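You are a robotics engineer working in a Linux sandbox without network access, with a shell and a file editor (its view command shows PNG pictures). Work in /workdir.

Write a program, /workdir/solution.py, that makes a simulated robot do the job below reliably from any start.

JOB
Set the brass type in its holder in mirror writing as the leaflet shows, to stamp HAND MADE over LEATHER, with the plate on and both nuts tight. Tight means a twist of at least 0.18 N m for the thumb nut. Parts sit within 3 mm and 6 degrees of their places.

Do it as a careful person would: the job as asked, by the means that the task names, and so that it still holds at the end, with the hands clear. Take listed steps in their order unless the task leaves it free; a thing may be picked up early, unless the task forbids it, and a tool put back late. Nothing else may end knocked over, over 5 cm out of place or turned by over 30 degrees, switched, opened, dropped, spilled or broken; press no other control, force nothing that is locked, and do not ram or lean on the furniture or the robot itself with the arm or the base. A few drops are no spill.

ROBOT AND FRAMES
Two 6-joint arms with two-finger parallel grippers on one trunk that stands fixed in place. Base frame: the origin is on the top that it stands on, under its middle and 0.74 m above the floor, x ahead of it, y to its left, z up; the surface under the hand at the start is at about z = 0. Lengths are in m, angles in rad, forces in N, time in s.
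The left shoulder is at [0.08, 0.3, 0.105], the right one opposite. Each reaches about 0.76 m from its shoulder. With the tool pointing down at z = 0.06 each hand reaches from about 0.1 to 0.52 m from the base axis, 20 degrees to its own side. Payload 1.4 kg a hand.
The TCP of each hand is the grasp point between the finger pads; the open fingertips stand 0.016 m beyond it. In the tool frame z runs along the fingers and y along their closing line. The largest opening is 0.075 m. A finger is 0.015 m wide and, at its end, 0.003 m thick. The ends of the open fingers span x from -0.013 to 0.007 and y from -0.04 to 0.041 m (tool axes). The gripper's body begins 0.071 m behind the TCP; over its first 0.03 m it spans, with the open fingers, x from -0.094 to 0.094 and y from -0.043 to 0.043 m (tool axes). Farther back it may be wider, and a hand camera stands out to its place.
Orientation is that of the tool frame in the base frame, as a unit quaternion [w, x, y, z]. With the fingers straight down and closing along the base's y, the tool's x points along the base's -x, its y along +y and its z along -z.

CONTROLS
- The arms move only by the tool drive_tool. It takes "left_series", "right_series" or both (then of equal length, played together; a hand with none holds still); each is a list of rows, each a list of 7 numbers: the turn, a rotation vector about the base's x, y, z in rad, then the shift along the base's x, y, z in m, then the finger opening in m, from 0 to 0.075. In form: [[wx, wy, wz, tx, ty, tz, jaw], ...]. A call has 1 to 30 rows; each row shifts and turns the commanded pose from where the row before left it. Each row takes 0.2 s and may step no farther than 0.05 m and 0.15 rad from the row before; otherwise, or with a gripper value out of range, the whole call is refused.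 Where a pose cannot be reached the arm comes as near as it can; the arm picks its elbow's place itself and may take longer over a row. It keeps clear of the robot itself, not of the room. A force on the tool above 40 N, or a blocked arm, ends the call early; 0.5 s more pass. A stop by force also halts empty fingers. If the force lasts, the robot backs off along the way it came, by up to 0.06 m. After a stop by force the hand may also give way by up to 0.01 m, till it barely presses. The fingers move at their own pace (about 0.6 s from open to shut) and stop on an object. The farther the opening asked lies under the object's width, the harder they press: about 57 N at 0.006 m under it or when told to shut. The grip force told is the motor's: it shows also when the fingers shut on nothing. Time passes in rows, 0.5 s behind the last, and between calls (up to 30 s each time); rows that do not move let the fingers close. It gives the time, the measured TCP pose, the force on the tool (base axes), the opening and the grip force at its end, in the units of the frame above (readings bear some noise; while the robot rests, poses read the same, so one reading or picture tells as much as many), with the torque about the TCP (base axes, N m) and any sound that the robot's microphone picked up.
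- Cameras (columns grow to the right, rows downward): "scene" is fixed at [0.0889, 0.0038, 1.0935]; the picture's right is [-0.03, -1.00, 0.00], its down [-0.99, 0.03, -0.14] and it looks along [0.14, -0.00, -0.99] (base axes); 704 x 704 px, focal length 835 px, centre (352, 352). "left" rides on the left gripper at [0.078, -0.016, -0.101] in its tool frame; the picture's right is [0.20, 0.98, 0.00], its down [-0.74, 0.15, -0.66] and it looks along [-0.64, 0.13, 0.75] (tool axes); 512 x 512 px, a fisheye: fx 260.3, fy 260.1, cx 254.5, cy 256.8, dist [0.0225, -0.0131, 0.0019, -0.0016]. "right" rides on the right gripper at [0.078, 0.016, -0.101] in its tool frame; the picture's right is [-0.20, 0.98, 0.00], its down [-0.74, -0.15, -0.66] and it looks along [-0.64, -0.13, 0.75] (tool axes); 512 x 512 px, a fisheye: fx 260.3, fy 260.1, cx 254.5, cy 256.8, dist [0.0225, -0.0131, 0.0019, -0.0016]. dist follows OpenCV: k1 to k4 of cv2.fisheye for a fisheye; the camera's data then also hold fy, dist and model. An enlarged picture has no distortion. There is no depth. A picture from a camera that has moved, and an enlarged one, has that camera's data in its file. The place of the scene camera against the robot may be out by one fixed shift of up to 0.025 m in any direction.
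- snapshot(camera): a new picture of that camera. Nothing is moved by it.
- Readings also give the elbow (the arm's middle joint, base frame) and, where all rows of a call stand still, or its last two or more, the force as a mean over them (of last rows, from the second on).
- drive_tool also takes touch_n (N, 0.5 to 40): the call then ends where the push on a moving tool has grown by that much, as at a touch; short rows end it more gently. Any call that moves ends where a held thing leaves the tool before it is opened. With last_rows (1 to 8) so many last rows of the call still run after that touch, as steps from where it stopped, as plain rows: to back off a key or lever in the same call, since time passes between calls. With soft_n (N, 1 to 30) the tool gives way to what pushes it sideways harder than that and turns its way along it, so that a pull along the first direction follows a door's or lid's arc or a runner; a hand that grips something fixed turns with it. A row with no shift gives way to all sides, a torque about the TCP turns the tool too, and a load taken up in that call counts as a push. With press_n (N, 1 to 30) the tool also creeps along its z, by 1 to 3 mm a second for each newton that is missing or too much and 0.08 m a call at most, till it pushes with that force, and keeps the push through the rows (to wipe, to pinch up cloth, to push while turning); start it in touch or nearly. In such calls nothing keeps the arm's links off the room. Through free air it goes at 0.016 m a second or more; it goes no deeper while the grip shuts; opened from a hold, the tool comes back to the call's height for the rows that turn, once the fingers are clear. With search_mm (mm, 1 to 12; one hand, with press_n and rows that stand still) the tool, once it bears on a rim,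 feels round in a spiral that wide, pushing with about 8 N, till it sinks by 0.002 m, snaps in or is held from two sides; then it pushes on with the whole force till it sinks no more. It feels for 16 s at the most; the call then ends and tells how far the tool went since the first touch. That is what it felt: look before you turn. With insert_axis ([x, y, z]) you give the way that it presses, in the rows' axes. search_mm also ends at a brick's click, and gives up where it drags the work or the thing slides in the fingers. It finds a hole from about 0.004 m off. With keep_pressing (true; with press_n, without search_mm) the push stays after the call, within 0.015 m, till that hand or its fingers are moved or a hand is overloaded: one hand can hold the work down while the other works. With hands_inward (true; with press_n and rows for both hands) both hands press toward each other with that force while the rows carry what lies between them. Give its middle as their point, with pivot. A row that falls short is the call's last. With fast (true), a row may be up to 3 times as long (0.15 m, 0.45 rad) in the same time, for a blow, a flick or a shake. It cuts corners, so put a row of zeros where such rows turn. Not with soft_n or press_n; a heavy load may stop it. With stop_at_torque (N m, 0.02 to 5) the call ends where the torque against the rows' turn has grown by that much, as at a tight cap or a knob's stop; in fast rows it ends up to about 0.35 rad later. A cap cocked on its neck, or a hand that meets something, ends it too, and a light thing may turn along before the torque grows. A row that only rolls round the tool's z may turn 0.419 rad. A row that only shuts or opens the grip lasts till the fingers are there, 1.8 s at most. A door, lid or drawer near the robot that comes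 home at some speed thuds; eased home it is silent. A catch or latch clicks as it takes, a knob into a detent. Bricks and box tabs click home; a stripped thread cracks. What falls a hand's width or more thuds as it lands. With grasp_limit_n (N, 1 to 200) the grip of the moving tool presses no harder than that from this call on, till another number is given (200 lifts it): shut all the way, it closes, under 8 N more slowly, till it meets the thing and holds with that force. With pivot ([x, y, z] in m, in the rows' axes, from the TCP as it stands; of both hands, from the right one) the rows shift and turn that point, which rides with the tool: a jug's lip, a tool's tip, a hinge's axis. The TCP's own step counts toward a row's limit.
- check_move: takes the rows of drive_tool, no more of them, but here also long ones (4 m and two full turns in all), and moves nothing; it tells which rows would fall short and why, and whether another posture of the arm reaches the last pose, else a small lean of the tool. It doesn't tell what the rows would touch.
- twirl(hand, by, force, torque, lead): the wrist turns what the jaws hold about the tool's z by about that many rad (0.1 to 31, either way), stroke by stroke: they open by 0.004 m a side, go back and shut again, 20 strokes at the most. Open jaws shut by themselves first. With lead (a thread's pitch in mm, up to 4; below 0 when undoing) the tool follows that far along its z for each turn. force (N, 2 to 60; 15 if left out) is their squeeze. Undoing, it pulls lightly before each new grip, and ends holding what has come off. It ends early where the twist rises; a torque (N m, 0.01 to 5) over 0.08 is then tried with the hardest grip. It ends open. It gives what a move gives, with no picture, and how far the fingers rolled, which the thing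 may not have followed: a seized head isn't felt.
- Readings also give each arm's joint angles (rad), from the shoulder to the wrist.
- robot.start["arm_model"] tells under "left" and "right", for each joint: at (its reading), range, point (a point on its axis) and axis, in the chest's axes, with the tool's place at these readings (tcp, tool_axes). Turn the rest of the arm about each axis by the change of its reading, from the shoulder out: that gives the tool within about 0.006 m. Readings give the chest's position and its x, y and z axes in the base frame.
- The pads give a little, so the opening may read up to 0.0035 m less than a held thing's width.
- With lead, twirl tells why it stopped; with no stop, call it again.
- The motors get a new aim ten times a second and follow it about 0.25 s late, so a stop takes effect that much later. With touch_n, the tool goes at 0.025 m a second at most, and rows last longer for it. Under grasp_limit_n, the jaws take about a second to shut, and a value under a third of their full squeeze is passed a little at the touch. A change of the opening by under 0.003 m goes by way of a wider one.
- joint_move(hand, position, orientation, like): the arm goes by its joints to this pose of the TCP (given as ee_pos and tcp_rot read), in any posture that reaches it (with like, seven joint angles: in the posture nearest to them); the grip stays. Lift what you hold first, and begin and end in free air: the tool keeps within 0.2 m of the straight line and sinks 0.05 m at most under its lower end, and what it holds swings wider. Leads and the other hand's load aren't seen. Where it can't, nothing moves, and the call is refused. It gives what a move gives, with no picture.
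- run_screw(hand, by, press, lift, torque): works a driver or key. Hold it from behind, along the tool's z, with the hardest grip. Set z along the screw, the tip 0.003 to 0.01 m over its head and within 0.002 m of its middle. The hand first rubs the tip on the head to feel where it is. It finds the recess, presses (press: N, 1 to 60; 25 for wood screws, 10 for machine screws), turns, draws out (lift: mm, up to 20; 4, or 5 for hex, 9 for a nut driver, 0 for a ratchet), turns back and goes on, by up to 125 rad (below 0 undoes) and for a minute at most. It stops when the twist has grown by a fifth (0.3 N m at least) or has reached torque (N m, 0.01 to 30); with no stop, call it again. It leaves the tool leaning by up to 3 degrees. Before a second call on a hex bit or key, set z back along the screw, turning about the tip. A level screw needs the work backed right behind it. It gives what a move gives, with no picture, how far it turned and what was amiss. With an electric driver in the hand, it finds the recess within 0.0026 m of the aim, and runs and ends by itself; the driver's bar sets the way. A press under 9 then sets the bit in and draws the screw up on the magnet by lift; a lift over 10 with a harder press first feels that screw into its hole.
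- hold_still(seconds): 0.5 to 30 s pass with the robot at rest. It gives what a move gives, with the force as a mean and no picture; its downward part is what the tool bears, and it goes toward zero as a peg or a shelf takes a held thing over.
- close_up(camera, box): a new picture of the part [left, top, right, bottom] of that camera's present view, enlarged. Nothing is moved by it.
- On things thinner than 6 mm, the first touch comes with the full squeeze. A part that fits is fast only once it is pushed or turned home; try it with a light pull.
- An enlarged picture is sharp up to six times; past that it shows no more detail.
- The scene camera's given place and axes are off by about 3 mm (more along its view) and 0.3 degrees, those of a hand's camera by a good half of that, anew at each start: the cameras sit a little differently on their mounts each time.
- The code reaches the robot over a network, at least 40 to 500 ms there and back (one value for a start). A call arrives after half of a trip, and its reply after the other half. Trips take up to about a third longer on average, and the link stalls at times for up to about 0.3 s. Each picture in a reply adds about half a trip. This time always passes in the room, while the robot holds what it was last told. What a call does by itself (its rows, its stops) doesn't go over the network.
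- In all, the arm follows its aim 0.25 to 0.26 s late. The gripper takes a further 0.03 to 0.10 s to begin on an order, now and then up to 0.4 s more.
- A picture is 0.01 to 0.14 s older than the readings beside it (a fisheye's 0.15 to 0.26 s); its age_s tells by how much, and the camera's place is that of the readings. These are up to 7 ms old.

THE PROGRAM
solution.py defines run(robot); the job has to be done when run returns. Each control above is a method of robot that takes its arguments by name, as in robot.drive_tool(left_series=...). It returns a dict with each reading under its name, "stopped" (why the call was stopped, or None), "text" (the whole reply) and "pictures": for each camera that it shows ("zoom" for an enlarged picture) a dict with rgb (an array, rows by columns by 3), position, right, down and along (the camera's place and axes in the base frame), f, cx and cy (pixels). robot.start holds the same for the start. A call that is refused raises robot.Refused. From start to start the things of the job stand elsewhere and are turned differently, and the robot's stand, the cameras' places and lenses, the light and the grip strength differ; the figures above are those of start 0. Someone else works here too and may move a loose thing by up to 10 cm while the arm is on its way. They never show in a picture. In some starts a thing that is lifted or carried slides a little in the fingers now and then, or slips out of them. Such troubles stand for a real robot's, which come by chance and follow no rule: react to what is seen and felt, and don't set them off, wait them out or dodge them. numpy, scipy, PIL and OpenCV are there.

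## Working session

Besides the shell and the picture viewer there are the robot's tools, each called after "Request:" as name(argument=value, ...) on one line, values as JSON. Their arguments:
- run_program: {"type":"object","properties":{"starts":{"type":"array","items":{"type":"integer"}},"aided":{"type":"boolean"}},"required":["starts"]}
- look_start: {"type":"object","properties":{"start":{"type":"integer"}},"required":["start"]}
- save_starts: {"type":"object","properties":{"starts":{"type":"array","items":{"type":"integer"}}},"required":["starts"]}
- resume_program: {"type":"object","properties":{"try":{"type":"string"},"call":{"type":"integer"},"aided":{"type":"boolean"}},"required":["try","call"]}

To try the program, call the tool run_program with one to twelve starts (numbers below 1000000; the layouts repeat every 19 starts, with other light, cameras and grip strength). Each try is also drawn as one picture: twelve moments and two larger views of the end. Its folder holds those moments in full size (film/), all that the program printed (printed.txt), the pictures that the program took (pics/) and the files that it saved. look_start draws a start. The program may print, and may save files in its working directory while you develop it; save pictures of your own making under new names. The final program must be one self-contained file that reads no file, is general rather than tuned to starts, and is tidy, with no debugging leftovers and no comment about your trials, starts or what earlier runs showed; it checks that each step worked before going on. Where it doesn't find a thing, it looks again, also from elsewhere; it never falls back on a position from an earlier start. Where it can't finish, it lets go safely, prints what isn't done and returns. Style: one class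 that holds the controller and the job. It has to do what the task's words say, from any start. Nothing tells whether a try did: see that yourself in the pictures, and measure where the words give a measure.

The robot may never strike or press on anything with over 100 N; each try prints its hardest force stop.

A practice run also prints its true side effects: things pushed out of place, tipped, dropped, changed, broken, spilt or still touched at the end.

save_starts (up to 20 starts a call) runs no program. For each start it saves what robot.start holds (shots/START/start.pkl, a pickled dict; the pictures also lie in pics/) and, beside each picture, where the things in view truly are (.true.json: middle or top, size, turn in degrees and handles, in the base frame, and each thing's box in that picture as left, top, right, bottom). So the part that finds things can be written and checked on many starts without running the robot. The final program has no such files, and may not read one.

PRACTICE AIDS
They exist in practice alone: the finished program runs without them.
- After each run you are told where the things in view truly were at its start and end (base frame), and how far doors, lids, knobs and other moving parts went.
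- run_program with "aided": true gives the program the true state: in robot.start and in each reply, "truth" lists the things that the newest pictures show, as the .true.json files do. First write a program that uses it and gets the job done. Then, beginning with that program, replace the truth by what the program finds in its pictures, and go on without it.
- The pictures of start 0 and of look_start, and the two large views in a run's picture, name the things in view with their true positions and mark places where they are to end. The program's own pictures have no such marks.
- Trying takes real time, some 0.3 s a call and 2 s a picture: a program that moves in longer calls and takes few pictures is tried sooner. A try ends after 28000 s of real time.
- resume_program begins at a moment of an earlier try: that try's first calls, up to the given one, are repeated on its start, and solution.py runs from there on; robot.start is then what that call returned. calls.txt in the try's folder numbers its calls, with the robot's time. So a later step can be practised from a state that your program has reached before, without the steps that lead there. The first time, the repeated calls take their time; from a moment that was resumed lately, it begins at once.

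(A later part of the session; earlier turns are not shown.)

```bash
cd /workdir && cat src/head.py src/a_geom.py src/b_parts.py
```

```text
import itertools
import math
from types import SimpleNamespace as Record

import cv2
import numpy as np
from scipy.linalg import block_diag
from scipy.optimize import linprog
from scipy.spatial import ConvexHull
from scipy.spatial.transform import Rotation


# ---------------------------------------------------------------- frames and solids

UP = np.array([0.0, 0.0, 1.0])
DOWN = np.diag([-1.0, 1.0, -1.0])       # the tool with its fingers straight down


def changed(record, **fields):
    return Record(**{**vars(record), **fields})


def turn(vector):
    return cv2.Rodrigues(np.asarray(vector, float))[0]


def turn_of(R):
    return Rotation.from_matrix(R).as_rotvec()


def rx(a):
    c, s = math.cos(a), math.sin(a)
    return np.array([[1, 0, 0], [0, c, -s], [0, s, c]])


def ry(a):
    c, s = math.cos(a), math.sin(a)
    return np.array([[c, 0, s], [0, 1, 0], [-s, 0, c]])


def rz(a):
    c, s = math.cos(a), math.sin(a)
    return np.array([[c, -s, 0], [s, c, 0], [0, 0, 1]])


def pose(R=np.eye(3), p=(0, 0, 0)):
    T = np.eye(4)
    T[:3, :3], T[:3, 3] = R, p
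    return T


def shift(x=0.0, y=0.0, z=0.0):
    return pose(p=(x, y, z))


def inv(T):
    return pose(T[:3, :3].T, -T[:3, :3].T @ T[:3, 3])


def apply(T, points):
    return np.asarray(points) @ T[:3, :3].T + T[:3, 3]


def twist(x):
    """The pose for a small shift and turn, six numbers."""
    return pose(turn(x[3:]), x[:3])


def twist_of(T):
    return np.r_[T[:3, 3], turn_of(T[:3, :3])]


def adjoint(T):
    """Carries a twist given in the frame T out into the frame that T is given in."""
    R, A = T[:3, :3], np.zeros((6, 6))
    A[:3, :3] = A[3:, 3:] = R
    A[:3, 3:] = np.cross(T[:3, 3], R.T).T
    return A


def spread(metres, degrees):
    """The covariance of a twist from its standard deviations."""
    return np.diag(np.r_[np.broadcast_to(metres, 3), np.radians(np.broadcast_to(degrees, 3))] ** 2)


def unit(v):
    return v / (np.linalg.norm(v, axis=-1, keepdims=True) + 1e-12)


def apart(A, B):
    return float(np.linalg.norm(A[:3, 3] - B[:3, 3]))


def angle(a, b):
    return math.acos(np.clip(np.dot(a, b), -1, 1))


def swing(a, b):
    """The least turn that takes the direction a to b."""
    return turn(unit(np.cross(a, b)) * angle(a, b))


def hull(corners):
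    """A convex solid, as the rows (normal, offset) of its faces."""
    return np.unique(ConvexHull(np.asarray(corners, float)).equations.round(7), axis=0)


def box_corners(x, y, z):
    return np.array(list(itertools.product(x, y, z)), float)


def box(x, y, z):
    return np.c_[np.r_[-np.eye(3), np.eye(3)], [x[0], y[0], z[0], -x[1], -y[1], -z[1]]]


def ring(radius, n=24, centre=(0, 0)):
    a = np.arange(n) * 2 * np.pi / n
    return np.c_[radius * np.cos(a), radius * np.sin(a)] + centre


def rectangle(half, centre=(0, 0)):
    return np.array([(-1, -1), (1, -1), (1, 1), (-1, 1)]) * half + centre


def at_height(outline, z):
    return np.c_[outline, np.full(len(outline), z)]


def cylinder(radius, z, centre=(0, 0)):
    return hull(np.vstack([at_height(ring(radius * 1.04, 8, centre), h) for h in z]))


def placed(T, solids, grow=0.0):
    """The solids, given in the frame T, in the outer frame."""
    back = inv(T)
    return [s @ back - [0, 0, 0, grow] for s in solids]


def distance(solids, points):
    """How far each point is from the nearest solid (below zero inside one)."""
    least = np.full(np.shape(points)[:-1], np.inf)
    for s in solids:
        least = np.minimum(least, (points @ s[:, :3].T + s[:, 3]).max(-1))
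    return least


def stacked(solids):
    """Many solids in one array, for gaps."""
    faces = max(map(len, solids))
    return np.array([np.resize(s, (faces, 4)) for s in solids], np.float32).transpose(1, 0, 2).copy()


def gaps(stack, points):
    """Like distance, for a stack of solids."""
    return (stack @ np.c_[points, np.ones(len(points))].T.astype(np.float32)).max(0).min(0)


def hidden(solids, points, eye):
    """Which points have one of the solids between them and the eye."""
    out = np.zeros(len(points), bool)
    for s in solids:
        a = points @ s[:, :3].T + s[:, 3]
        b = s[:, :3] @ eye + s[:, 3] - a
        t = -a / np.where(abs(b) < 1e-12, 1e-12, b)
        out |= np.where(b < 0, t, 0).max(1) < np.where(b >= 0, t, 1).min(1)
    return out


def loop(outline, z):
    return at_height(np.r_[outline, outline[:1]], z)


def sides(half, z, centre=(0, 0)):
    """The four sides of a rectangle, without its corners."""
    corners = loop(rectangle(half, centre), z)
    return [np.array([a, b]) + unit(np.array([b - a, a - b])) * 0.0008 for a, b in zip(corners, corners[1:])]


def edge_points(lines, step):
    """Points along the lines, with their directions and the number of the line that each is on."""
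    points, along, owner = [], [], []
    for k, line in enumerate(lines):
        steps = np.diff(line, axis=0)
        ends = np.cumsum(np.linalg.norm(steps, axis=1))
        n = max(1, round(ends[-1] / step))
        s = (np.arange(n) + 0.5) / n * ends[-1]
        i = np.searchsorted(ends, s)
        along.append(unit(steps[i]))
        points.append(line[i + 1] - along[-1] * (ends[i] - s)[:, None])
        owner.append(np.full(n, k))
    return np.vstack(points), np.vstack(along), np.concatenate(owner)


def model(solids, step, sharp, blocks=(), radius=0.0, rods=(), sunk=(), openings=(), drawn=()):
    """The edges of a part.

    Blocks have edges rounded by the radius, rods (an axis and a radius) show their two outlines,
    sunk edges show only through one of the openings at z = 0, and drawn ones only from well above.
    """
    rounded, middles = [], []
    for corners in (box_corners(*block) for block in blocks):
        for a, b in itertools.combinations(corners, 2):
            if (a != b).sum() == 1:
                rounded.append(np.array([a, b]) + unit(np.array([b - a, a - b])) * 0.001)
                middles.append(corners.mean(0))
    axes, radii = [axis for axis, _ in rods for _ in "+-"], [s * r for _, r in rods for s in (1, -1)]
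    points, along, owner = edge_points([*rounded, *axes, *sharp, *sunk, *drawn], step)
    kind = np.searchsorted(np.cumsum([len(rounded), len(axes), len(sharp), len(sunk)]), owner, "right")
    bulge, k = np.zeros_like(points), kind == 0
    bulge[k] = radius * unit(np.sign(points[k] - np.reshape(middles, (-1, 3))[owner[k]]) * (along[k] == 0))
    aside = np.zeros((len(points), 1))
    aside[kind == 1, 0] = np.array(radii)[owner[kind == 1] - len(rounded)]
    shafts = [hull(np.r_[at_height(o, -1.0), at_height(o, 1.0)]) for o in openings]
    nearest = np.argmin([distance([s], points) for s in shafts], axis=0) if shafts else 0
    return Record(points=points - (math.sqrt(2) - 1) * bulge, along=along, bulge=bulge, aside=aside, solids=solids,
                  cores=placed(np.eye(4), solids, -0.0004), shafts=shafts, shaft_of=np.where(kind == 3, nearest, -1),
                  drawn=kind == 4)


PER_POINT = ("points", "along", "bulge", "aside", "shaft_of", "drawn")


def without_edges(shape, unwanted):
    return changed(shape, **{name: getattr(shape, name)[~unwanted(shape.points)] for name in PER_POINT})


def with_edges(shape, lines, step, solids):
    """The shape with more sharp edges, and with more solids that hide some of them."""
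    more = model(solids, step, lines) if lines else None
    names = PER_POINT if more else ()
    return changed(shape, cores=shape.cores + placed(np.eye(4), solids, -0.0004),
                   **{name: np.concatenate([getattr(shape, name), getattr(more, name)]) for name in names})
# ---------------------------------------------------------------- the parts

# The raised letters as seen from above, as outlines in tenths of a millimetre.
GLYPHS = {
    "A": ["-9 62 9 62 62 -62 36 -62 22 -28 -22 -28 -36 -62 -62 -62", "0 20 11 -5 -11 -5"],
    "B": ["44 62 0 62 -19 57 -30 45 -34 29 -30 15 -21 4 -36 -5 -44 -25 -39 -44 -24 -58 -5 -62 44 -62",
          "20 39 3 39 -7 33 -7 21 3 13 20 13", "20 -10 -5 -10 -16 -18 -16 -31 -5 -38 20 -38"],
    "D": ["57 62 8 62 -20 56 -40 41 -52 21 -56 0 -52 -21 -40 -41 -20 -56 8 -62 57 -62",
          "33 39 5 39 -15 32 -27 16 -31 0 -27 -16 -15 -32 5 -39 33 -39"],
    "E": ["38 62 -38 62 -38 39 14 39 14 12 -35 12 -35 -11 14 -11 14 -39 -38 -39 -38 -62 38 -62"],
    "F": ["35 62 -35 62 -35 39 10 39 10 14 -35 14 -35 -9 10 -9 10 -62 35 -62"],
    "H": ["53 62 28 62 28 12 -28 12 -28 62 -53 62 -53 -62 -28 -62 -28 -11 28 -11 28 -62 53 -62"],
    "K": ["56 62 31 62 31 16 -11 62 -43 62 10 5 -56 -62 -19 -62 31 -8 31 -62 56 -62"],
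    "L": ["38 62 13 62 13 -39 -38 -39 -38 -62 38 -62"],
    "M": ["60 62 35 62 0 18 -35 62 -60 62 -60 -62 -35 -62 -35 24 0 -19 35 24 35 -62 60 -62"],
    "N": ["57 62 36 62 -32 -20 -32 62 -57 62 -57 -62 -36 -62 32 20 32 -62 57 -62"],
    "R": ["49 62 10 62 -11 57 -23 43 -26 26 -21 8 -10 -3 -25 -21 -50 -62 -21 -62 0 -28 12 -15 24 -12 24 -62 49 -62",
          "24 39 8 38 -1 31 -1 20 8 12 24 11"],
    "T": ["53 62 -53 62 -53 39 -12 39 -12 -62 12 -62 12 39 53 39"],
    "*": ["0 63 -46 0 0 -63 46 0"]}
OUTLINES = {letter: [np.array(o.split(), float).reshape(-1, 2) * 0.983e-4 for o in outlines]
            for letter, outlines in GLYPHS.items()}

# A piece of type: the origin is in its middle, z points to its face and y to the letter's head.
PIECE_BOTTOM, PIECE_FLANGE, PIECE_SHOULDER, PIECE_FACE = -0.0125, -0.0048, 0.01169, 0.0133
PIECE_BLOCKS = [((-0.00782, 0.00782), (-0.00981, 0.00981), (PIECE_BOTTOM, PIECE_FLANGE)),
                ((-0.0078, 0.0078), (-0.00785, 0.00785), (PIECE_FLANGE, PIECE_SHOULDER))]
PIECE_CORNERS = np.vstack([box_corners(*block) for block in PIECE_BLOCKS])
PIECES = {letter: without_edges(model([box(*block) for block in PIECE_BLOCKS], 0.001, [], PIECE_BLOCKS, 0.00062,
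                                      drawn=sides((0.00729, 0.00729), PIECE_SHOULDER) + [loop(o, PIECE_FACE) for o in outlines]),
                                lambda p: (abs(p[:, 2] - PIECE_FLANGE) < 0.0005) & (abs(p[:, 1]) < 0.007) & (abs(p[:, 0]) > 0.007))
          for letter, outlines in {**OUTLINES, None: []}.items()}

# The holder: the origin is in the middle of its top, x runs along it and y toward the row with the gap.
SPARES = "BFK"      # the leaflet says that these are left over
ROWS = {0.017: "HAND MADE"[::-1], -0.017: "*LEATHER*"[::-1]}
POCKETS = {(0.019 * (k - 4), y): letter for y, row in ROWS.items() for k, letter in enumerate(row) if letter != " "}
POCKET_HALF, POCKET_DEPTH = (0.0085, 0.0105), 0.008
STUDS, STUD_HEIGHT = [(-0.122, 0.0), (0.122, 0.0)], 0.013
HOLDER_HALF, HOLDER_THICKNESS = (0.14, 0.033), 0.017
HOLDER = model([box((-0.14, 0.14), (-0.033, 0.033), (-HOLDER_THICKNESS, 0))]
               + [cylinder(0.003, (0, STUD_HEIGHT - 0.001), c) for c in STUDS], 0.003,
               sides(HOLDER_HALF, 0) + sides(HOLDER_HALF, -HOLDER_THICKNESS)
               + [side for c in POCKETS for side in sides(POCKET_HALF, 0, c)]
               + [loop(ring(0.002, centre=c), STUD_HEIGHT) for c in STUDS],
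               rods=[(at_height([c, c], (0.001, 0.011)), 0.003) for c in STUDS],
               sunk=[side for c in POCKETS for side in sides(POCKET_HALF, -POCKET_DEPTH, c)],
               openings=[rectangle(POCKET_HALF, c) for c in POCKETS])

MIDDLE_POCKET = model([], 0.001, sides(POCKET_HALF, 0, (0, -0.017))[::2])      # the row opposite has its gap here

# The plate: the origin is in the middle of its top.
PLATE_HALF, PLATE_THICKNESS, WINDOW_HALF = (0.138, 0.0292), 0.004, (0.0855, 0.00915)
PLATE_BARS = [rectangle((0.138, 0.00785))] + [r for s in (1, -1) for r in (rectangle((0.02625, 0.0292), (s * 0.11175, 0)),
                                                                           rectangle((0.138, 0.0015), (0, s * 0.0277)))]
PLATE_OUTLINES = [rectangle(PLATE_HALF)] + [rectangle(WINDOW_HALF, (0, y)) for y in ROWS] \
    + [ring(0.0038, centre=c) for c in STUDS]
PLATE = model([hull(np.r_[at_height(bar, 0), at_height(bar, -PLATE_THICKNESS)]) for bar in PLATE_BARS], 0.003,
              [loop(o, z) for o in PLATE_OUTLINES for z in (0, -PLATE_THICKNESS)])

# A thumb nut: the origin is in its middle.
NUT_RADIUS, NUT_HALF = 0.01275, 0.0051
NUT_RIMS = [(NUT_RADIUS, 0.00425), (0.0119, NUT_HALF), (0.00395, NUT_HALF)]
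NUT_CORNERS = np.vstack([at_height(ring(r), s * z) for r, z in NUT_RIMS[:2] for s in (1, -1)])
NUT = model([hull(NUT_CORNERS)], 0.0011, [loop(ring(r, 48), s * z) for r, z in NUT_RIMS for s in (1, -1)],
            rods=[(at_height([(0, 0)] * 2, (-0.004, 0.004)), NUT_RADIUS)])
NUT_FACES = without_edges(NUT, lambda p: abs(p[:, 2]) < 0.005)

# The slab that the work lies on: the origin is in the middle of its top, x runs along it.
SLAB_HALF, SLAB_TOP = (0.349, 0.1243), 0.012
SLAB = model([box((-0.35, 0.35), (-0.125, 0.125), (-SLAB_TOP, 0))], 0.008, sides(SLAB_HALF, 0))
BARS = [box((x - 0.004, x + 0.004), (0.035, 0.115), (0, 0.011)) for x in (-0.1, 0.1)]     # the plate starts on these
PLATE_ON_BARS = 0.027

# The leaflet's board: the origin is in the middle of its foot, x runs along the foot and y points behind it.
LEAFLET_LEAN = pose(rx(np.radians(-28)))
LEAFLET_CORNERS = apply(LEAFLET_LEAN, box_corners((-0.21, 0.21), (0.001,), (0, 0.305)))
LEAFLET = model([hull(np.r_[LEAFLET_CORNERS, box_corners((-0.21, 0.21), (0.29,), (0,))])], 0.008,
                [apply(LEAFLET_LEAN @ pose(rx(np.pi / 2)), side)
                 for half, middle in (((0.21, 0.1525), 0.1525), ((0.19, 0.044), 0.076), ((0.19, 0.045), 0.207))
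                 for side in sides(half, 0, (0, middle))])

# The ways in which the small parts can lie at rest.
PIECE_RESTS = [np.eye(3), ry(np.pi / 2), rx(np.radians(97)), rx(np.pi)]
NUT_RESTS = [np.eye(3), rx(np.pi / 2)]
```

```bash
cd /workdir && cat src/f_hand.py src/g_motion.py
```

```text
# ---------------------------------------------------------------- the hand and its grips

WIDE_OPEN, FINGERTIP = 0.075, 0.0158
PAD = np.array([0.0, 0.0, 0.0115])      # the middle of what the fingertips pinch, in the tool's frame
FRICTION = np.array([0.002, 0.003, 0.002, 0.003, 0.003, 0.003])     # how far each joint trails its command
HOVER = 0.045                           # from how high the hand comes down on a place
LOOKOUT = 0.033                         # at what height it stops on the way, to look
GAP = 0.011                             # how much wider than a part the fingers open
PITCHES = np.radians([-29, -24, -13, 0, 7, 14, 21, 29, 37, 44, 51])         # above zero the camera's side is lowered

# One finger, shut; the rest of the hand as balls (x, y, z, radius).
FINGER = np.array([(x, y, FINGERTIP - h) for h in (0, 0.005, 0.01, 0.016, 0.024, 0.033, 0.044, 0.056)
                   for x in np.linspace(-0.005 - 0.9 * h, 0.007, 3 + int(h / 0.008))
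                   for y in (0, np.interp(h, (0, 0.028, 0.065), (0.0023, 0.007, 0.022)))])
FINGER_SOLID = hull(FINGER)
PALM = np.array([(x, y, -0.066, 0.017) for x in np.linspace(-0.095, 0, 5) for y in (-0.032, 0, 0.032)]
                + [(0.08, y, -0.105, 0.03) for y in (-0.008, 0.008)] + [(0.04, 0, -0.1, 0.025)]
                + [(-0.044, 0, z, 0.04) for z in (-0.11, -0.14, -0.17)])
FLOOR = np.array([[0.0, 0.0, 1.0, 0.0]])
POLE = [cylinder(0.05, (0, 0.048)), cylinder(0.036, (0, 0.11)), box((-0.35, 0.022), (-0.025, 0.025), (0.1, 0.8))]
ARM_BASES = {side: [cylinder(0.05, (0, 0.145), (0.06, 0.3 * side))] for side in SIDE.values()}


def finger_solids(tool, opening):
    return [(FINGER_SOLID * [1, s, 1, 1]) @ inv(tool @ shift(y=s * opening / 2)) for s in (1, -1)]


def arm_balls(arm, q, opening):
    """The hand and forearm in the world, as middles and radii."""
    places, tool = joint_frames(arm.side, q + joint_error(q, arm.error))
    finger = FINGER + [0, opening / 2, 0]
    points = np.r_[apply(tool, np.r_[finger, finger * [1, -1, 1], PALM[:, :3]]), np.linspace(places[2], places[3], 6)]
    return apply(inv(arm.from_world), points), np.r_[np.zeros(2 * len(finger)), PALM[:, 3], [0.045] * 6]


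BODY = stacked(POLE + [s for solids in ARM_BASES.values() for s in solids])


def elbow_room(arm, q):
    """How far the hand is from the robot's body and from its own upper arm."""
    places, tool = joint_frames(arm.side, q)
    hand, radii = apply(tool, np.r_[PALM[:, :3], [PAD]]), np.r_[PALM[:, 3], 0.015]
    upper_arm = np.linalg.norm(hand[:, None] - np.linspace(places[1], places[2], 10), axis=2).min(1) - 0.03
    forearm = gaps(BODY, np.linspace(places[2], places[3], 6)).min() - 0.025
    return min((np.minimum(gaps(BODY, hand), upper_arm) - radii).min(), forearm)


def arm_solids(arm):
    """The links of an arm where it stands."""
    places, tool = joint_frames(arm.side, arm.q)
    cube = box_corners(*[(-0.04, 0.04)] * 3)
    links = [hull(np.r_[a + cube, b + cube]) for a, b in zip(places[1:4], places[2:5])]
    return links + placed(tool, [box((-0.11, 0.11), (-0.06, 0.06), (-0.2, 0.02))])


def grips_on(kind, R):
    """The tool's poses, in the part's frame, for taking a part that rests with the turn R."""
    grips, up = [], R[2]
    lowest = (kind.corners @ up).min() + kind.floor_gap
    for axis, width, pinch, doubt in kind.holds:
        for y, pitch in itertools.product((axis, -axis), PITCHES) if abs(axis @ up) < 0.3 else ():
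            z = -unit(up - y * (y @ up))
            tool = np.c_[np.cross(y, z), y, z] @ ry(-pitch)
            T = pose(tool, pinch - tool @ PAD)
            tip = apply(T, box_corners((-0.005, 0.007), (-width / 2, width / 2), (FINGERTIP,)))
            T[:3, 3] -= z * max(0, lowest - (tip @ up).min())
            grips.append(Record(pose=T, approach=T, width=width, opening=width + GAP,
                                cost=doubt + 0.5 * (pitch - kind.best_pitch) ** 2))
            grips[-1].plain = grips[-1]
    return grips


def cramped_grips(grips, up):
    """The grips made off the middle, higher or askew; the closing fingers then square the part up."""
    found = []
    for grip, aside, higher, skew, lean in itertools.product(grips, (0, 0.004, -0.004), (0, 0.003),
                                                             (0, 0.3, -0.3), (0, 0.28, -0.28)):
        level = np.cross(grip.pose[:3, 1], up)
        T = shift(*aside * level + higher * up) @ grip.pose
        pad = shift(*apply(T, PAD))
        found.append(changed(grip, pose=T, approach=pad @ pose(turn(skew * up) @ turn(lean * level)) @ inv(pad) @ T,
                             opening=grip.opening + 0.008 * (abs(skew) + abs(lean)),
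                             cost=grip.cost + 60 * (abs(aside) + higher) + abs(skew) + 1.5 * abs(lean)))
    return found


def settings_down(kind, stage, grip):
    """The part's poses for letting go at a stage: level, or tipped so far that the hand need not lean too much."""
    tool = stage.pose[:3, :3] @ grip[:3, :3]
    if abs(tool[2, 1]) > 0.25:
        return []
    pitch = math.atan2(-tool[2, 0], -tool[2, 2])
    most = 0.1 if stage.rest else abs(grip[:2, 1]) @ kind.tips
    tips = {pitch - min(max(pitch, low), high) for low, high in np.radians([(-20, 40), (-27, 44), (-33, 47)])}
    return [resting(kind.corners, turn(tool[:, 1] * tip) @ stage.pose[:3, :3], stage.pose[:3, 3], stage.floor)
            for tip in tips if abs(tip) < most]


def kind_of(name, shape, corners, fit, rests, spans, holds, level_axes=(), tumble=0, **more):
    """A kind of part. Each hold is a closing line, the width along it, the point to pinch and a cost."""
    low, high = corners.min(0), corners.max(0)
    kind = Record(name=name, shape=shape, corners=corners, fit=fit, rests=rests, box=box(*zip(low, high)),
                  turns=[headings(R, span, 10) for R, span in zip(rests, spans)],
                  tumbles=[R for axis in level_axes for a in np.radians(np.arange(0, tumble, 12))
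                           for R in headings(rx(a) @ axis, 180, 10)],
                  cloud=box_corners(*[np.linspace(a, b, 2 + int((b - a) / 0.014)) for a, b in zip(low, high)]),
                  holds=[(np.array(axis, float), width, np.array(pinch), cost) for axis, width, pinch, cost in holds],
                  **more)
    kind.grips = [grips_on(kind, R) for R in rests]
    return kind


# Heights over a part's seat: at entry it first meets the holder, at inside it is surely in, at release it is let go.
# Tipped about its x or y by up to tips, it falls on to its base. The hand seats it at one of the pitches between leans.
PIECE_KIND = kind_of("piece", PIECES[None], PIECE_CORNERS, fit_piece, PIECE_RESTS, (180, 360, 360, 180),
                     [((0, 1, 0), 0.0159, (0, 0, 0.0065), 0), ((1, 0, 0), 0.0159, (0, 0, 0.0055), 0.1),
                      ((0, 0, 1), 0.0253, (0, 0, 0), 0.3)],
                     level_axes=(np.eye(3), rz(np.pi / 2), ry(np.pi / 2)), tumble=360, least_score=0.55,
                     floor_gap=0.0025, best_pitch=0.2, tips=(0.5, 0.39), leans=(-0.3, 0.56),
                     entry=POCKET_DEPTH, inside=0.0045, release=0.003)
NUT_KIND = kind_of("nut", NUT, NUT_CORNERS, fit_nut, NUT_RESTS, (10, 180),
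                   [((*xy, 0), 2 * NUT_RADIUS, (0, 0, 0), 0) for xy in ring(1, 12)[:6]]
                   + [((0, 0, 1), 2 * NUT_HALF, (0, 0, 0), 0.3)],
                   level_axes=(np.eye(3),), tumble=180, least_score=0.62,
                   floor_gap=0.003, best_pitch=0.0, tips=(0.7, 0.7), leans=(-0.08, 0.08),
                   entry=0.009, inside=0.0072, release=0.003)
PLATE_KIND = kind_of("plate", PLATE, box_corners((-0.138, 0.138), (-0.0292, 0.0292), (-PLATE_THICKNESS, 0)),
                     fit_plate, [np.eye(3)], (180,),
                     [((0, 1, 0), 2 * PLATE_HALF[1], (x, 0, -0.002), 8 * abs(x)) for x in (0, -0.03, 0.03)],
                     least_score=0.55, floor_gap=-0.002, best_pitch=0.05, tips=(0.05, 0.05), leans=(-0.45, 0.56),
                     entry=0.0175, inside=0.0095, release=0.004)


def shape_of(part):
    return PIECES[part.letter] if part.kind is PIECE_KIND else part.kind.shape


# A piece is eased into its pocket by one corner. Each step: how far toward that corner along x and y,
# how high over the seat, and what share of the full lean.
EASING = [(-0.001, -0.0015, 0.012, 0.5), (-0.002, -0.003, 0.012, 1), (-0.002, -0.003, 0.009, 1), (-0.002, -0.003, 0.006, 1),
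          (0.0, -0.001, 0.006, 1), (0.0015, 0.001, 0.006, 1), (0.003, 0.003, 0.006, 1), (0.005, 0.005, 0.006, 1),
          (0.005, 0.005, 0.006, 1), (0.004, 0.004, 0.005, 0.67), (0.0033, 0.0033, 0.004, 0.33), (0.0025, 0.0025, 0.002, 0),
          (0, 0, 0.0, 0)]


def eased(seat, corner, x, y, z, lean):
    """A piece's pose on the holder at one step of EASING toward the corner (the signs of x and y)."""
    foot = shift(*seat[:3, 3]) @ shift(z=PIECE_BOTTOM)
    R = rx(-0.14 * lean * corner[1]) @ ry(0.12 * lean * corner[0])
    return foot @ pose(R, (x * corner[0], y * corner[1], z)) @ inv(foot) @ seat


# The seats on the holder.
PLATE_SEAT = shift(z=PLATE_THICKNESS)
NUT_SEATS = {stud: shift(*stud, PLATE_SEAT[2, 3] + NUT_HALF) for stud in STUDS}
PIECE_SEATS = {pocket: shift(*pocket, -POCKET_DEPTH - PIECE_BOTTOM) for pocket in POCKETS}
NUT_GRIP = pose(DOWN, PAD + 0.0015 * UP)        # the tool over a nut's seat while it turns the nut
NUT_OPENING = 2 * NUT_RADIUS + 0.014
FIRM, ENOUGH = 0.42, 0.29       # the twist to tighten to, and the one that will do if the work turns along first
HALF_TURN = pose(rz(np.pi))
SAME_HALF_TURNED = ("H", "N", "*")
PATIENCE = 24       # so many steps in a row may bring the job no further


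class Trouble(Exception):
    """A step has not worked; the table has to be looked over again."""


class TypeSetter:
    """Sets the type, puts the plate on and tightens the nuts.

    The world is the scene camera's frame. Each arm is calibrated against it with its own camera,
    and every grip and insertion is aimed from a fresh picture of that camera.
    """

    def __init__(self, robot):
        self.robot = robot
        self.arms = [Record(name=name, side=side, error=np.zeros(len(ERROR_SPREAD)), from_world=np.eye(4),
                            lead=np.zeros(6), jaw=WIDE_OPEN, held=None, parked=False, calibrated=False,
                            lens=view_of(robot.start["pictures"][name])) for name, side in SIDE.items()]
        self.take_readings(robot.start)
        for arm in self.arms:
            arm.aim, arm.mount = arm.q, inv(true_tool(arm, arm.q)) @ arm.lens.read
        self.slab = self.leaflet = self.holder = self.plate = None
        self.scene_shift = np.eye(4)
        self.parts = []             # the loose pieces and nuts
        self.doubted = []           # the places where a part was lost, or was not found from close by
        self.filled = set()         # the pockets that hold their piece
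        self.plate_on = False
        self.nuts_on = {}           # for each stud with a nut, whether that is tight
        self.shunned = []           # the arms and postures with which a step has failed
        self.unrest = 0.0           # grows while the job comes no further, so that plans vary
        self.last_trouble = None
        self.random = np.random.default_rng(0)

    # ------------------------------------------------------------ moving

    def take_readings(self, reply):
        for arm in self.arms:
            R = Rotation.from_quat(np.roll(reply[arm.name + "_tcp_rot"], -1)).as_matrix()
            arm.q = joint_angles(arm.side, pose(R, reply[arm.name + "_ee_pos"]))
            arm.width, arm.torque = reply[arm.name + "_grip_width"], np.array(reply[arm.name + "_torque"])
        return reply

    def rows_for(self, arm, path, rest=1):
        """The rows that take the arm from its aim through the path, leading each joint by its friction."""
        poses = [joint_frames(arm.side, arm.aim + arm.lead)[1]]
        for q in path:
            arm.lead, arm.aim = np.clip(arm.lead + 1.5 * (q - arm.aim), -FRICTION, FRICTION), q
            poses.append(joint_frames(arm.side, q + arm.lead)[1])
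        poses += poses[-1:] * rest
        return [np.r_[turn_of(B[:3, :3] @ A[:3, :3].T), B[:3, 3] - A[:3, 3], arm.jaw].tolist()
                for A, B in zip(poses, poses[1:])]

    def follow(self, arm, path, rest=1, **options):
        """Drives along a path of joint readings; tells whether it came to the end without a stop."""
        rows, arm.parked = self.rows_for(arm, path, rest), False
        for first in range(0, len(rows), 30):
            reply = self.take_readings(self.robot.drive_tool(**{arm.name + "_series": rows[first:first + 30]}, **options))
            if arm.held and arm.jaw == 0 and arm.width < arm.held.width - 0.007:
                note("slip", said(reply), true_tool(arm, arm.q)[:3, 3].round(3))
                self.forget(arm.held.part, true_tool(arm, arm.q)[:3, 3])
                opening, arm.held, arm.aim = arm.held.width + 0.008, None, arm.q
                self.grip(arm, min(opening, WIDE_OPEN))
                raise Trouble("a part slipped out of the fingers")
            if reply["stopped"]:
                note("stopped", reply["stopped"], reply[arm.name + "_contact_force"])
                arm.aim = arm.q
                return False
        return True

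    def move(self, arm, T, step=0.012, **options):
        """Takes the tool straight to the pose T."""
        start = true_tool(arm, arm.aim)
        way = twist_of(inv(start) @ T)
        n = math.ceil(max(np.linalg.norm(way[:3]) / step, np.linalg.norm(way[3:]) / 0.1, 1))
        first, last = readings_for(arm, start) - arm.aim, readings_for(arm, T)
        path = [readings_for(arm, start @ twist(way * k / n)) - first * (1 - k / n) for k in range(1, n)]
        return self.follow(arm, [*path, last], **options)

    @staticmethod
    def descent(arm, T, height):
        """The joint readings on a way down to that height over T that ends with each joint moving one set way.

        So the joints' friction leaves the same offset each time, and a measured miss can be aimed off.
        """
        heights = np.linspace(HOVER - 0.008, height, 2 + int((HOVER - 0.008 - height) / 0.011))
        top, *path = [readings_for(arm, shift(z=z) @ T) for z in (HOVER, *heights)]
        way = np.where(top - path[0] > -0.002, 1, -1)
        return [path[0] + way * np.maximum(abs(top - path[0]), 0.014), *path]

    def hover(self, arm, T, opening=None):
        """Brings the hand over the pose T, to where it can look."""
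        top, *path = self.descent(arm, T, LOOKOUT)
        self.travel(arm, top, opening, path)
        arm.aim = arm.q

    def come_down(self, arm, T, height=0.0):
        """Draws straight up from close by and comes down anew, to that height over the pose T."""
        path, here = self.descent(arm, T, height), true_tool(arm, arm.aim)
        rise = max(0.0, T[2, 3] + LOOKOUT - here[2, 3])
        up = [readings_for(arm, shift(z=z) @ here) for z in np.linspace(0, rise, 1 + int(rise / 0.01))[1:]]
        if not self.follow(arm, up + self.joint_path(arm, [[arm.aim, *up][-1], path[0]]) + path[1:]):
            raise Trouble("the hand was stopped on its way down")

    def home_in(self, arm, T):
        """Makes up for what the hand lacks of the pose T, if that is much; gives the twist that is still lacking."""
        for _ in range(2):
            if apart(true_tool(arm, arm.q), T) > 0.0028:
                note("home in", (twist_of(inv(T) @ true_tool(arm, arm.q)) * MMDEG).round(1))
                arm.aim = arm.q
                self.move(arm, T, step=0.003)
        return twist_of(inv(true_tool(arm, arm.q)) @ T)

    def lift(self, arm, height, step=0.012):
        if not self.move(arm, shift(z=height) @ true_tool(arm, arm.aim), step):
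            raise Trouble("the hand was stopped as it rose")

    def grip(self, arm, opening, force=200):
        arm.jaw = opening
        self.follow(arm, [], rest=2, grasp_limit_n=force)

    @staticmethod
    def joint_path(arm, corners):
        """Joint readings from corner to corner, in steps that a row can take."""
        path = []
        for a, b in zip(corners, corners[1:]):
            poses = [joint_frames(arm.side, q)[1] for q in np.linspace(a, b, 7)]
            steps = np.array([twist_of(inv(A) @ B) for A, B in zip(poses, poses[1:])]).reshape(-1, 2, 3)
            n = math.ceil(6 * (np.linalg.norm(steps, axis=2) / (0.033, 0.125)).max())
            path += list(np.linspace(a, b, n + 1)[1:])
        return path

    @staticmethod
    def raised(arm, q, rise, pull):
        """The joint readings with the tool higher and drawn in toward the arm's base."""
        inward = min(pull, max(0.0, math.hypot(*joint_frames(arm.side, q)[1][:2, 3] - (0.06, 0.3 * arm.side)) - 0.25))
        T = shift(-inward * math.cos(q[0]), -inward * math.sin(q[0]), rise) @ joint_frames(arm.side, q)[1]
        return np.clip(joint_angles(arm.side, T), *EASY_REACH)

    def way_to(self, arm, goal):
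        """The path to the joint readings goal that keeps best clear of everything."""
        room, start = self.obstacles(arm), arm.q
        width, wide_berth = arm.width if arm.held else max(arm.jaw, arm.width), 0.022 if arm.calibrated else 0.04
        at_ends = min(self.clearance(arm, q, width, room, arm.held) for q in (start, goal))

        def way(rise, pull, via=()):
            over = [self.raised(arm, q, rise, pull) for q in (start, goal)] if rise else []
            path = self.joint_path(arm, [start, *over[:1], *via, *over[1:], goal]) or [goal]
            free = np.array([self.clearance(arm, q, width, room, arm.held) for q in
                             np.r_[path, (np.r_[[start], path][:-1] + path) / 2]])
            return Record(path=path, least=free.min(),
                          cost=100 * (np.maximum(wide_berth - free, 0) ** 2).sum() + 0.2 * rise + 0.001 * len(path))

        best = min((way(*over) for over in ((0, 0), (0.035, 0), (0.07, 0.04), (0.12, 0.1))), key=lambda way: way.cost)
        for _ in range(60):
            if best.least > min(wide_berth / 2, at_ends - 0.003):
                break
            via = np.clip((start + goal) / 2 + self.random.normal(0, 0.4, 6), *EASY_REACH)
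            best = min(best, way(self.random.choice((0, 0.05)), 0, [via]), key=lambda way: way.cost)
        note("travel", arm.name, len(best.path), "least %.3f" % best.least, _)
        if best.least < min(0.0, self.clearance(arm, start, width, room, arm.held)) - 0.002:
            raise Trouble("there is no free way for the hand")
        return best.path

    def travel(self, arm, goal, opening=None, onward=()):
        """Goes to the joint readings goal, and on through more of them."""
        arm.aim, arm.jaw = arm.q, arm.jaw if opening is None else opening
        if not self.follow(arm, [*self.way_to(arm, goal), *onward]) \
                or apart(true_tool(arm, arm.q), true_tool(arm, arm.aim)) > 0.02:
            raise Trouble("the hand did not get where it was sent")

    @staticmethod
    def parking(arm):
        heading = 1.8 * arm.side
        place = (0.06 + 0.37 * math.cos(heading), 0.3 * arm.side + 0.37 * math.sin(heading), 0.12)
        return joint_angles(arm.side, pose(rz(heading) @ ry(-0.3) @ DOWN, place))

    def swing_aside(self):
        """Takes both arms from where they start out to the sides."""
        paths = [self.joint_path(arm, [arm.q, self.parking(arm)]) for arm in self.arms]
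        count = max(map(len, paths))
        self.take_readings(self.robot.drive_tool(**{arm.name + "_series": self.rows_for(arm, path, count - len(path))
                                                    for arm, path in zip(self.arms, paths)}))
        for arm in self.arms:
            arm.parked = True

    def park(self, but=None):
        """Takes the arms, but for that one, out to the sides."""
        for arm in self.arms:
            if arm is not but and not arm.parked:
                self.travel(arm, self.parking(arm))
                arm.parked = True

    # ------------------------------------------------------------ what is in the way

    def mounted(self, plate=True):
        """The solids of what has been put on the holder, in its frame."""
        solids = [s for pocket in self.filled for s in placed(PIECE_SEATS[pocket], PIECES[None].solids)]
        solids += placed(PLATE_SEAT, [PLATE_KIND.box]) * (plate and self.plate_on)
        return solids + [s for stud in self.nuts_on for s in placed(NUT_SEATS[stud], [cylinder(NUT_RADIUS, (-0.005, 0.01))])]

    def stands(self):
        """The solids of the arms' bases and of the pole between them."""
        bases = [s for arm in self.arms for s in placed(inv(arm.from_world), ARM_BASES[arm.side])]
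        return bases + placed(shift(*np.mean([arm.error[BASE_ERROR][:2] for arm in self.arms], axis=0)), POLE)

    def solids(self, without=None):
        """All that stands on the table, apart from the arms and that part."""
        loose = [part for part in self.parts + [self.plate] * (not self.plate_on) if part and part is not without]
        solids = self.stands() + placed(self.slab, SLAB.solids) + placed(self.leaflet, LEAFLET.solids)
        solids += placed(self.holder, HOLDER.solids + self.mounted()) if self.holder is not None else []
        return solids + [s for part in loose for s in placed(part.pose, [part.kind.box])]

    def obstacles(self, arm=None, without=None):
        without = arm.held.part if arm and arm.held else without
        return stacked([FLOOR] + self.solids(without) + placed(self.slab, BARS))

    @staticmethod
    def clearance(arm, q, opening, room, held=None):
        """How far the arm, and what it holds, is from the nearest obstacle."""
        points, radii = arm_balls(arm, q, opening)
        least = (gaps(room, points) - radii).min()
        if held:
            least = min(least, gaps(room, apply(true_tool(arm, q) @ held.pose, held.part.kind.cloud)).min())
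        return float(least)
```

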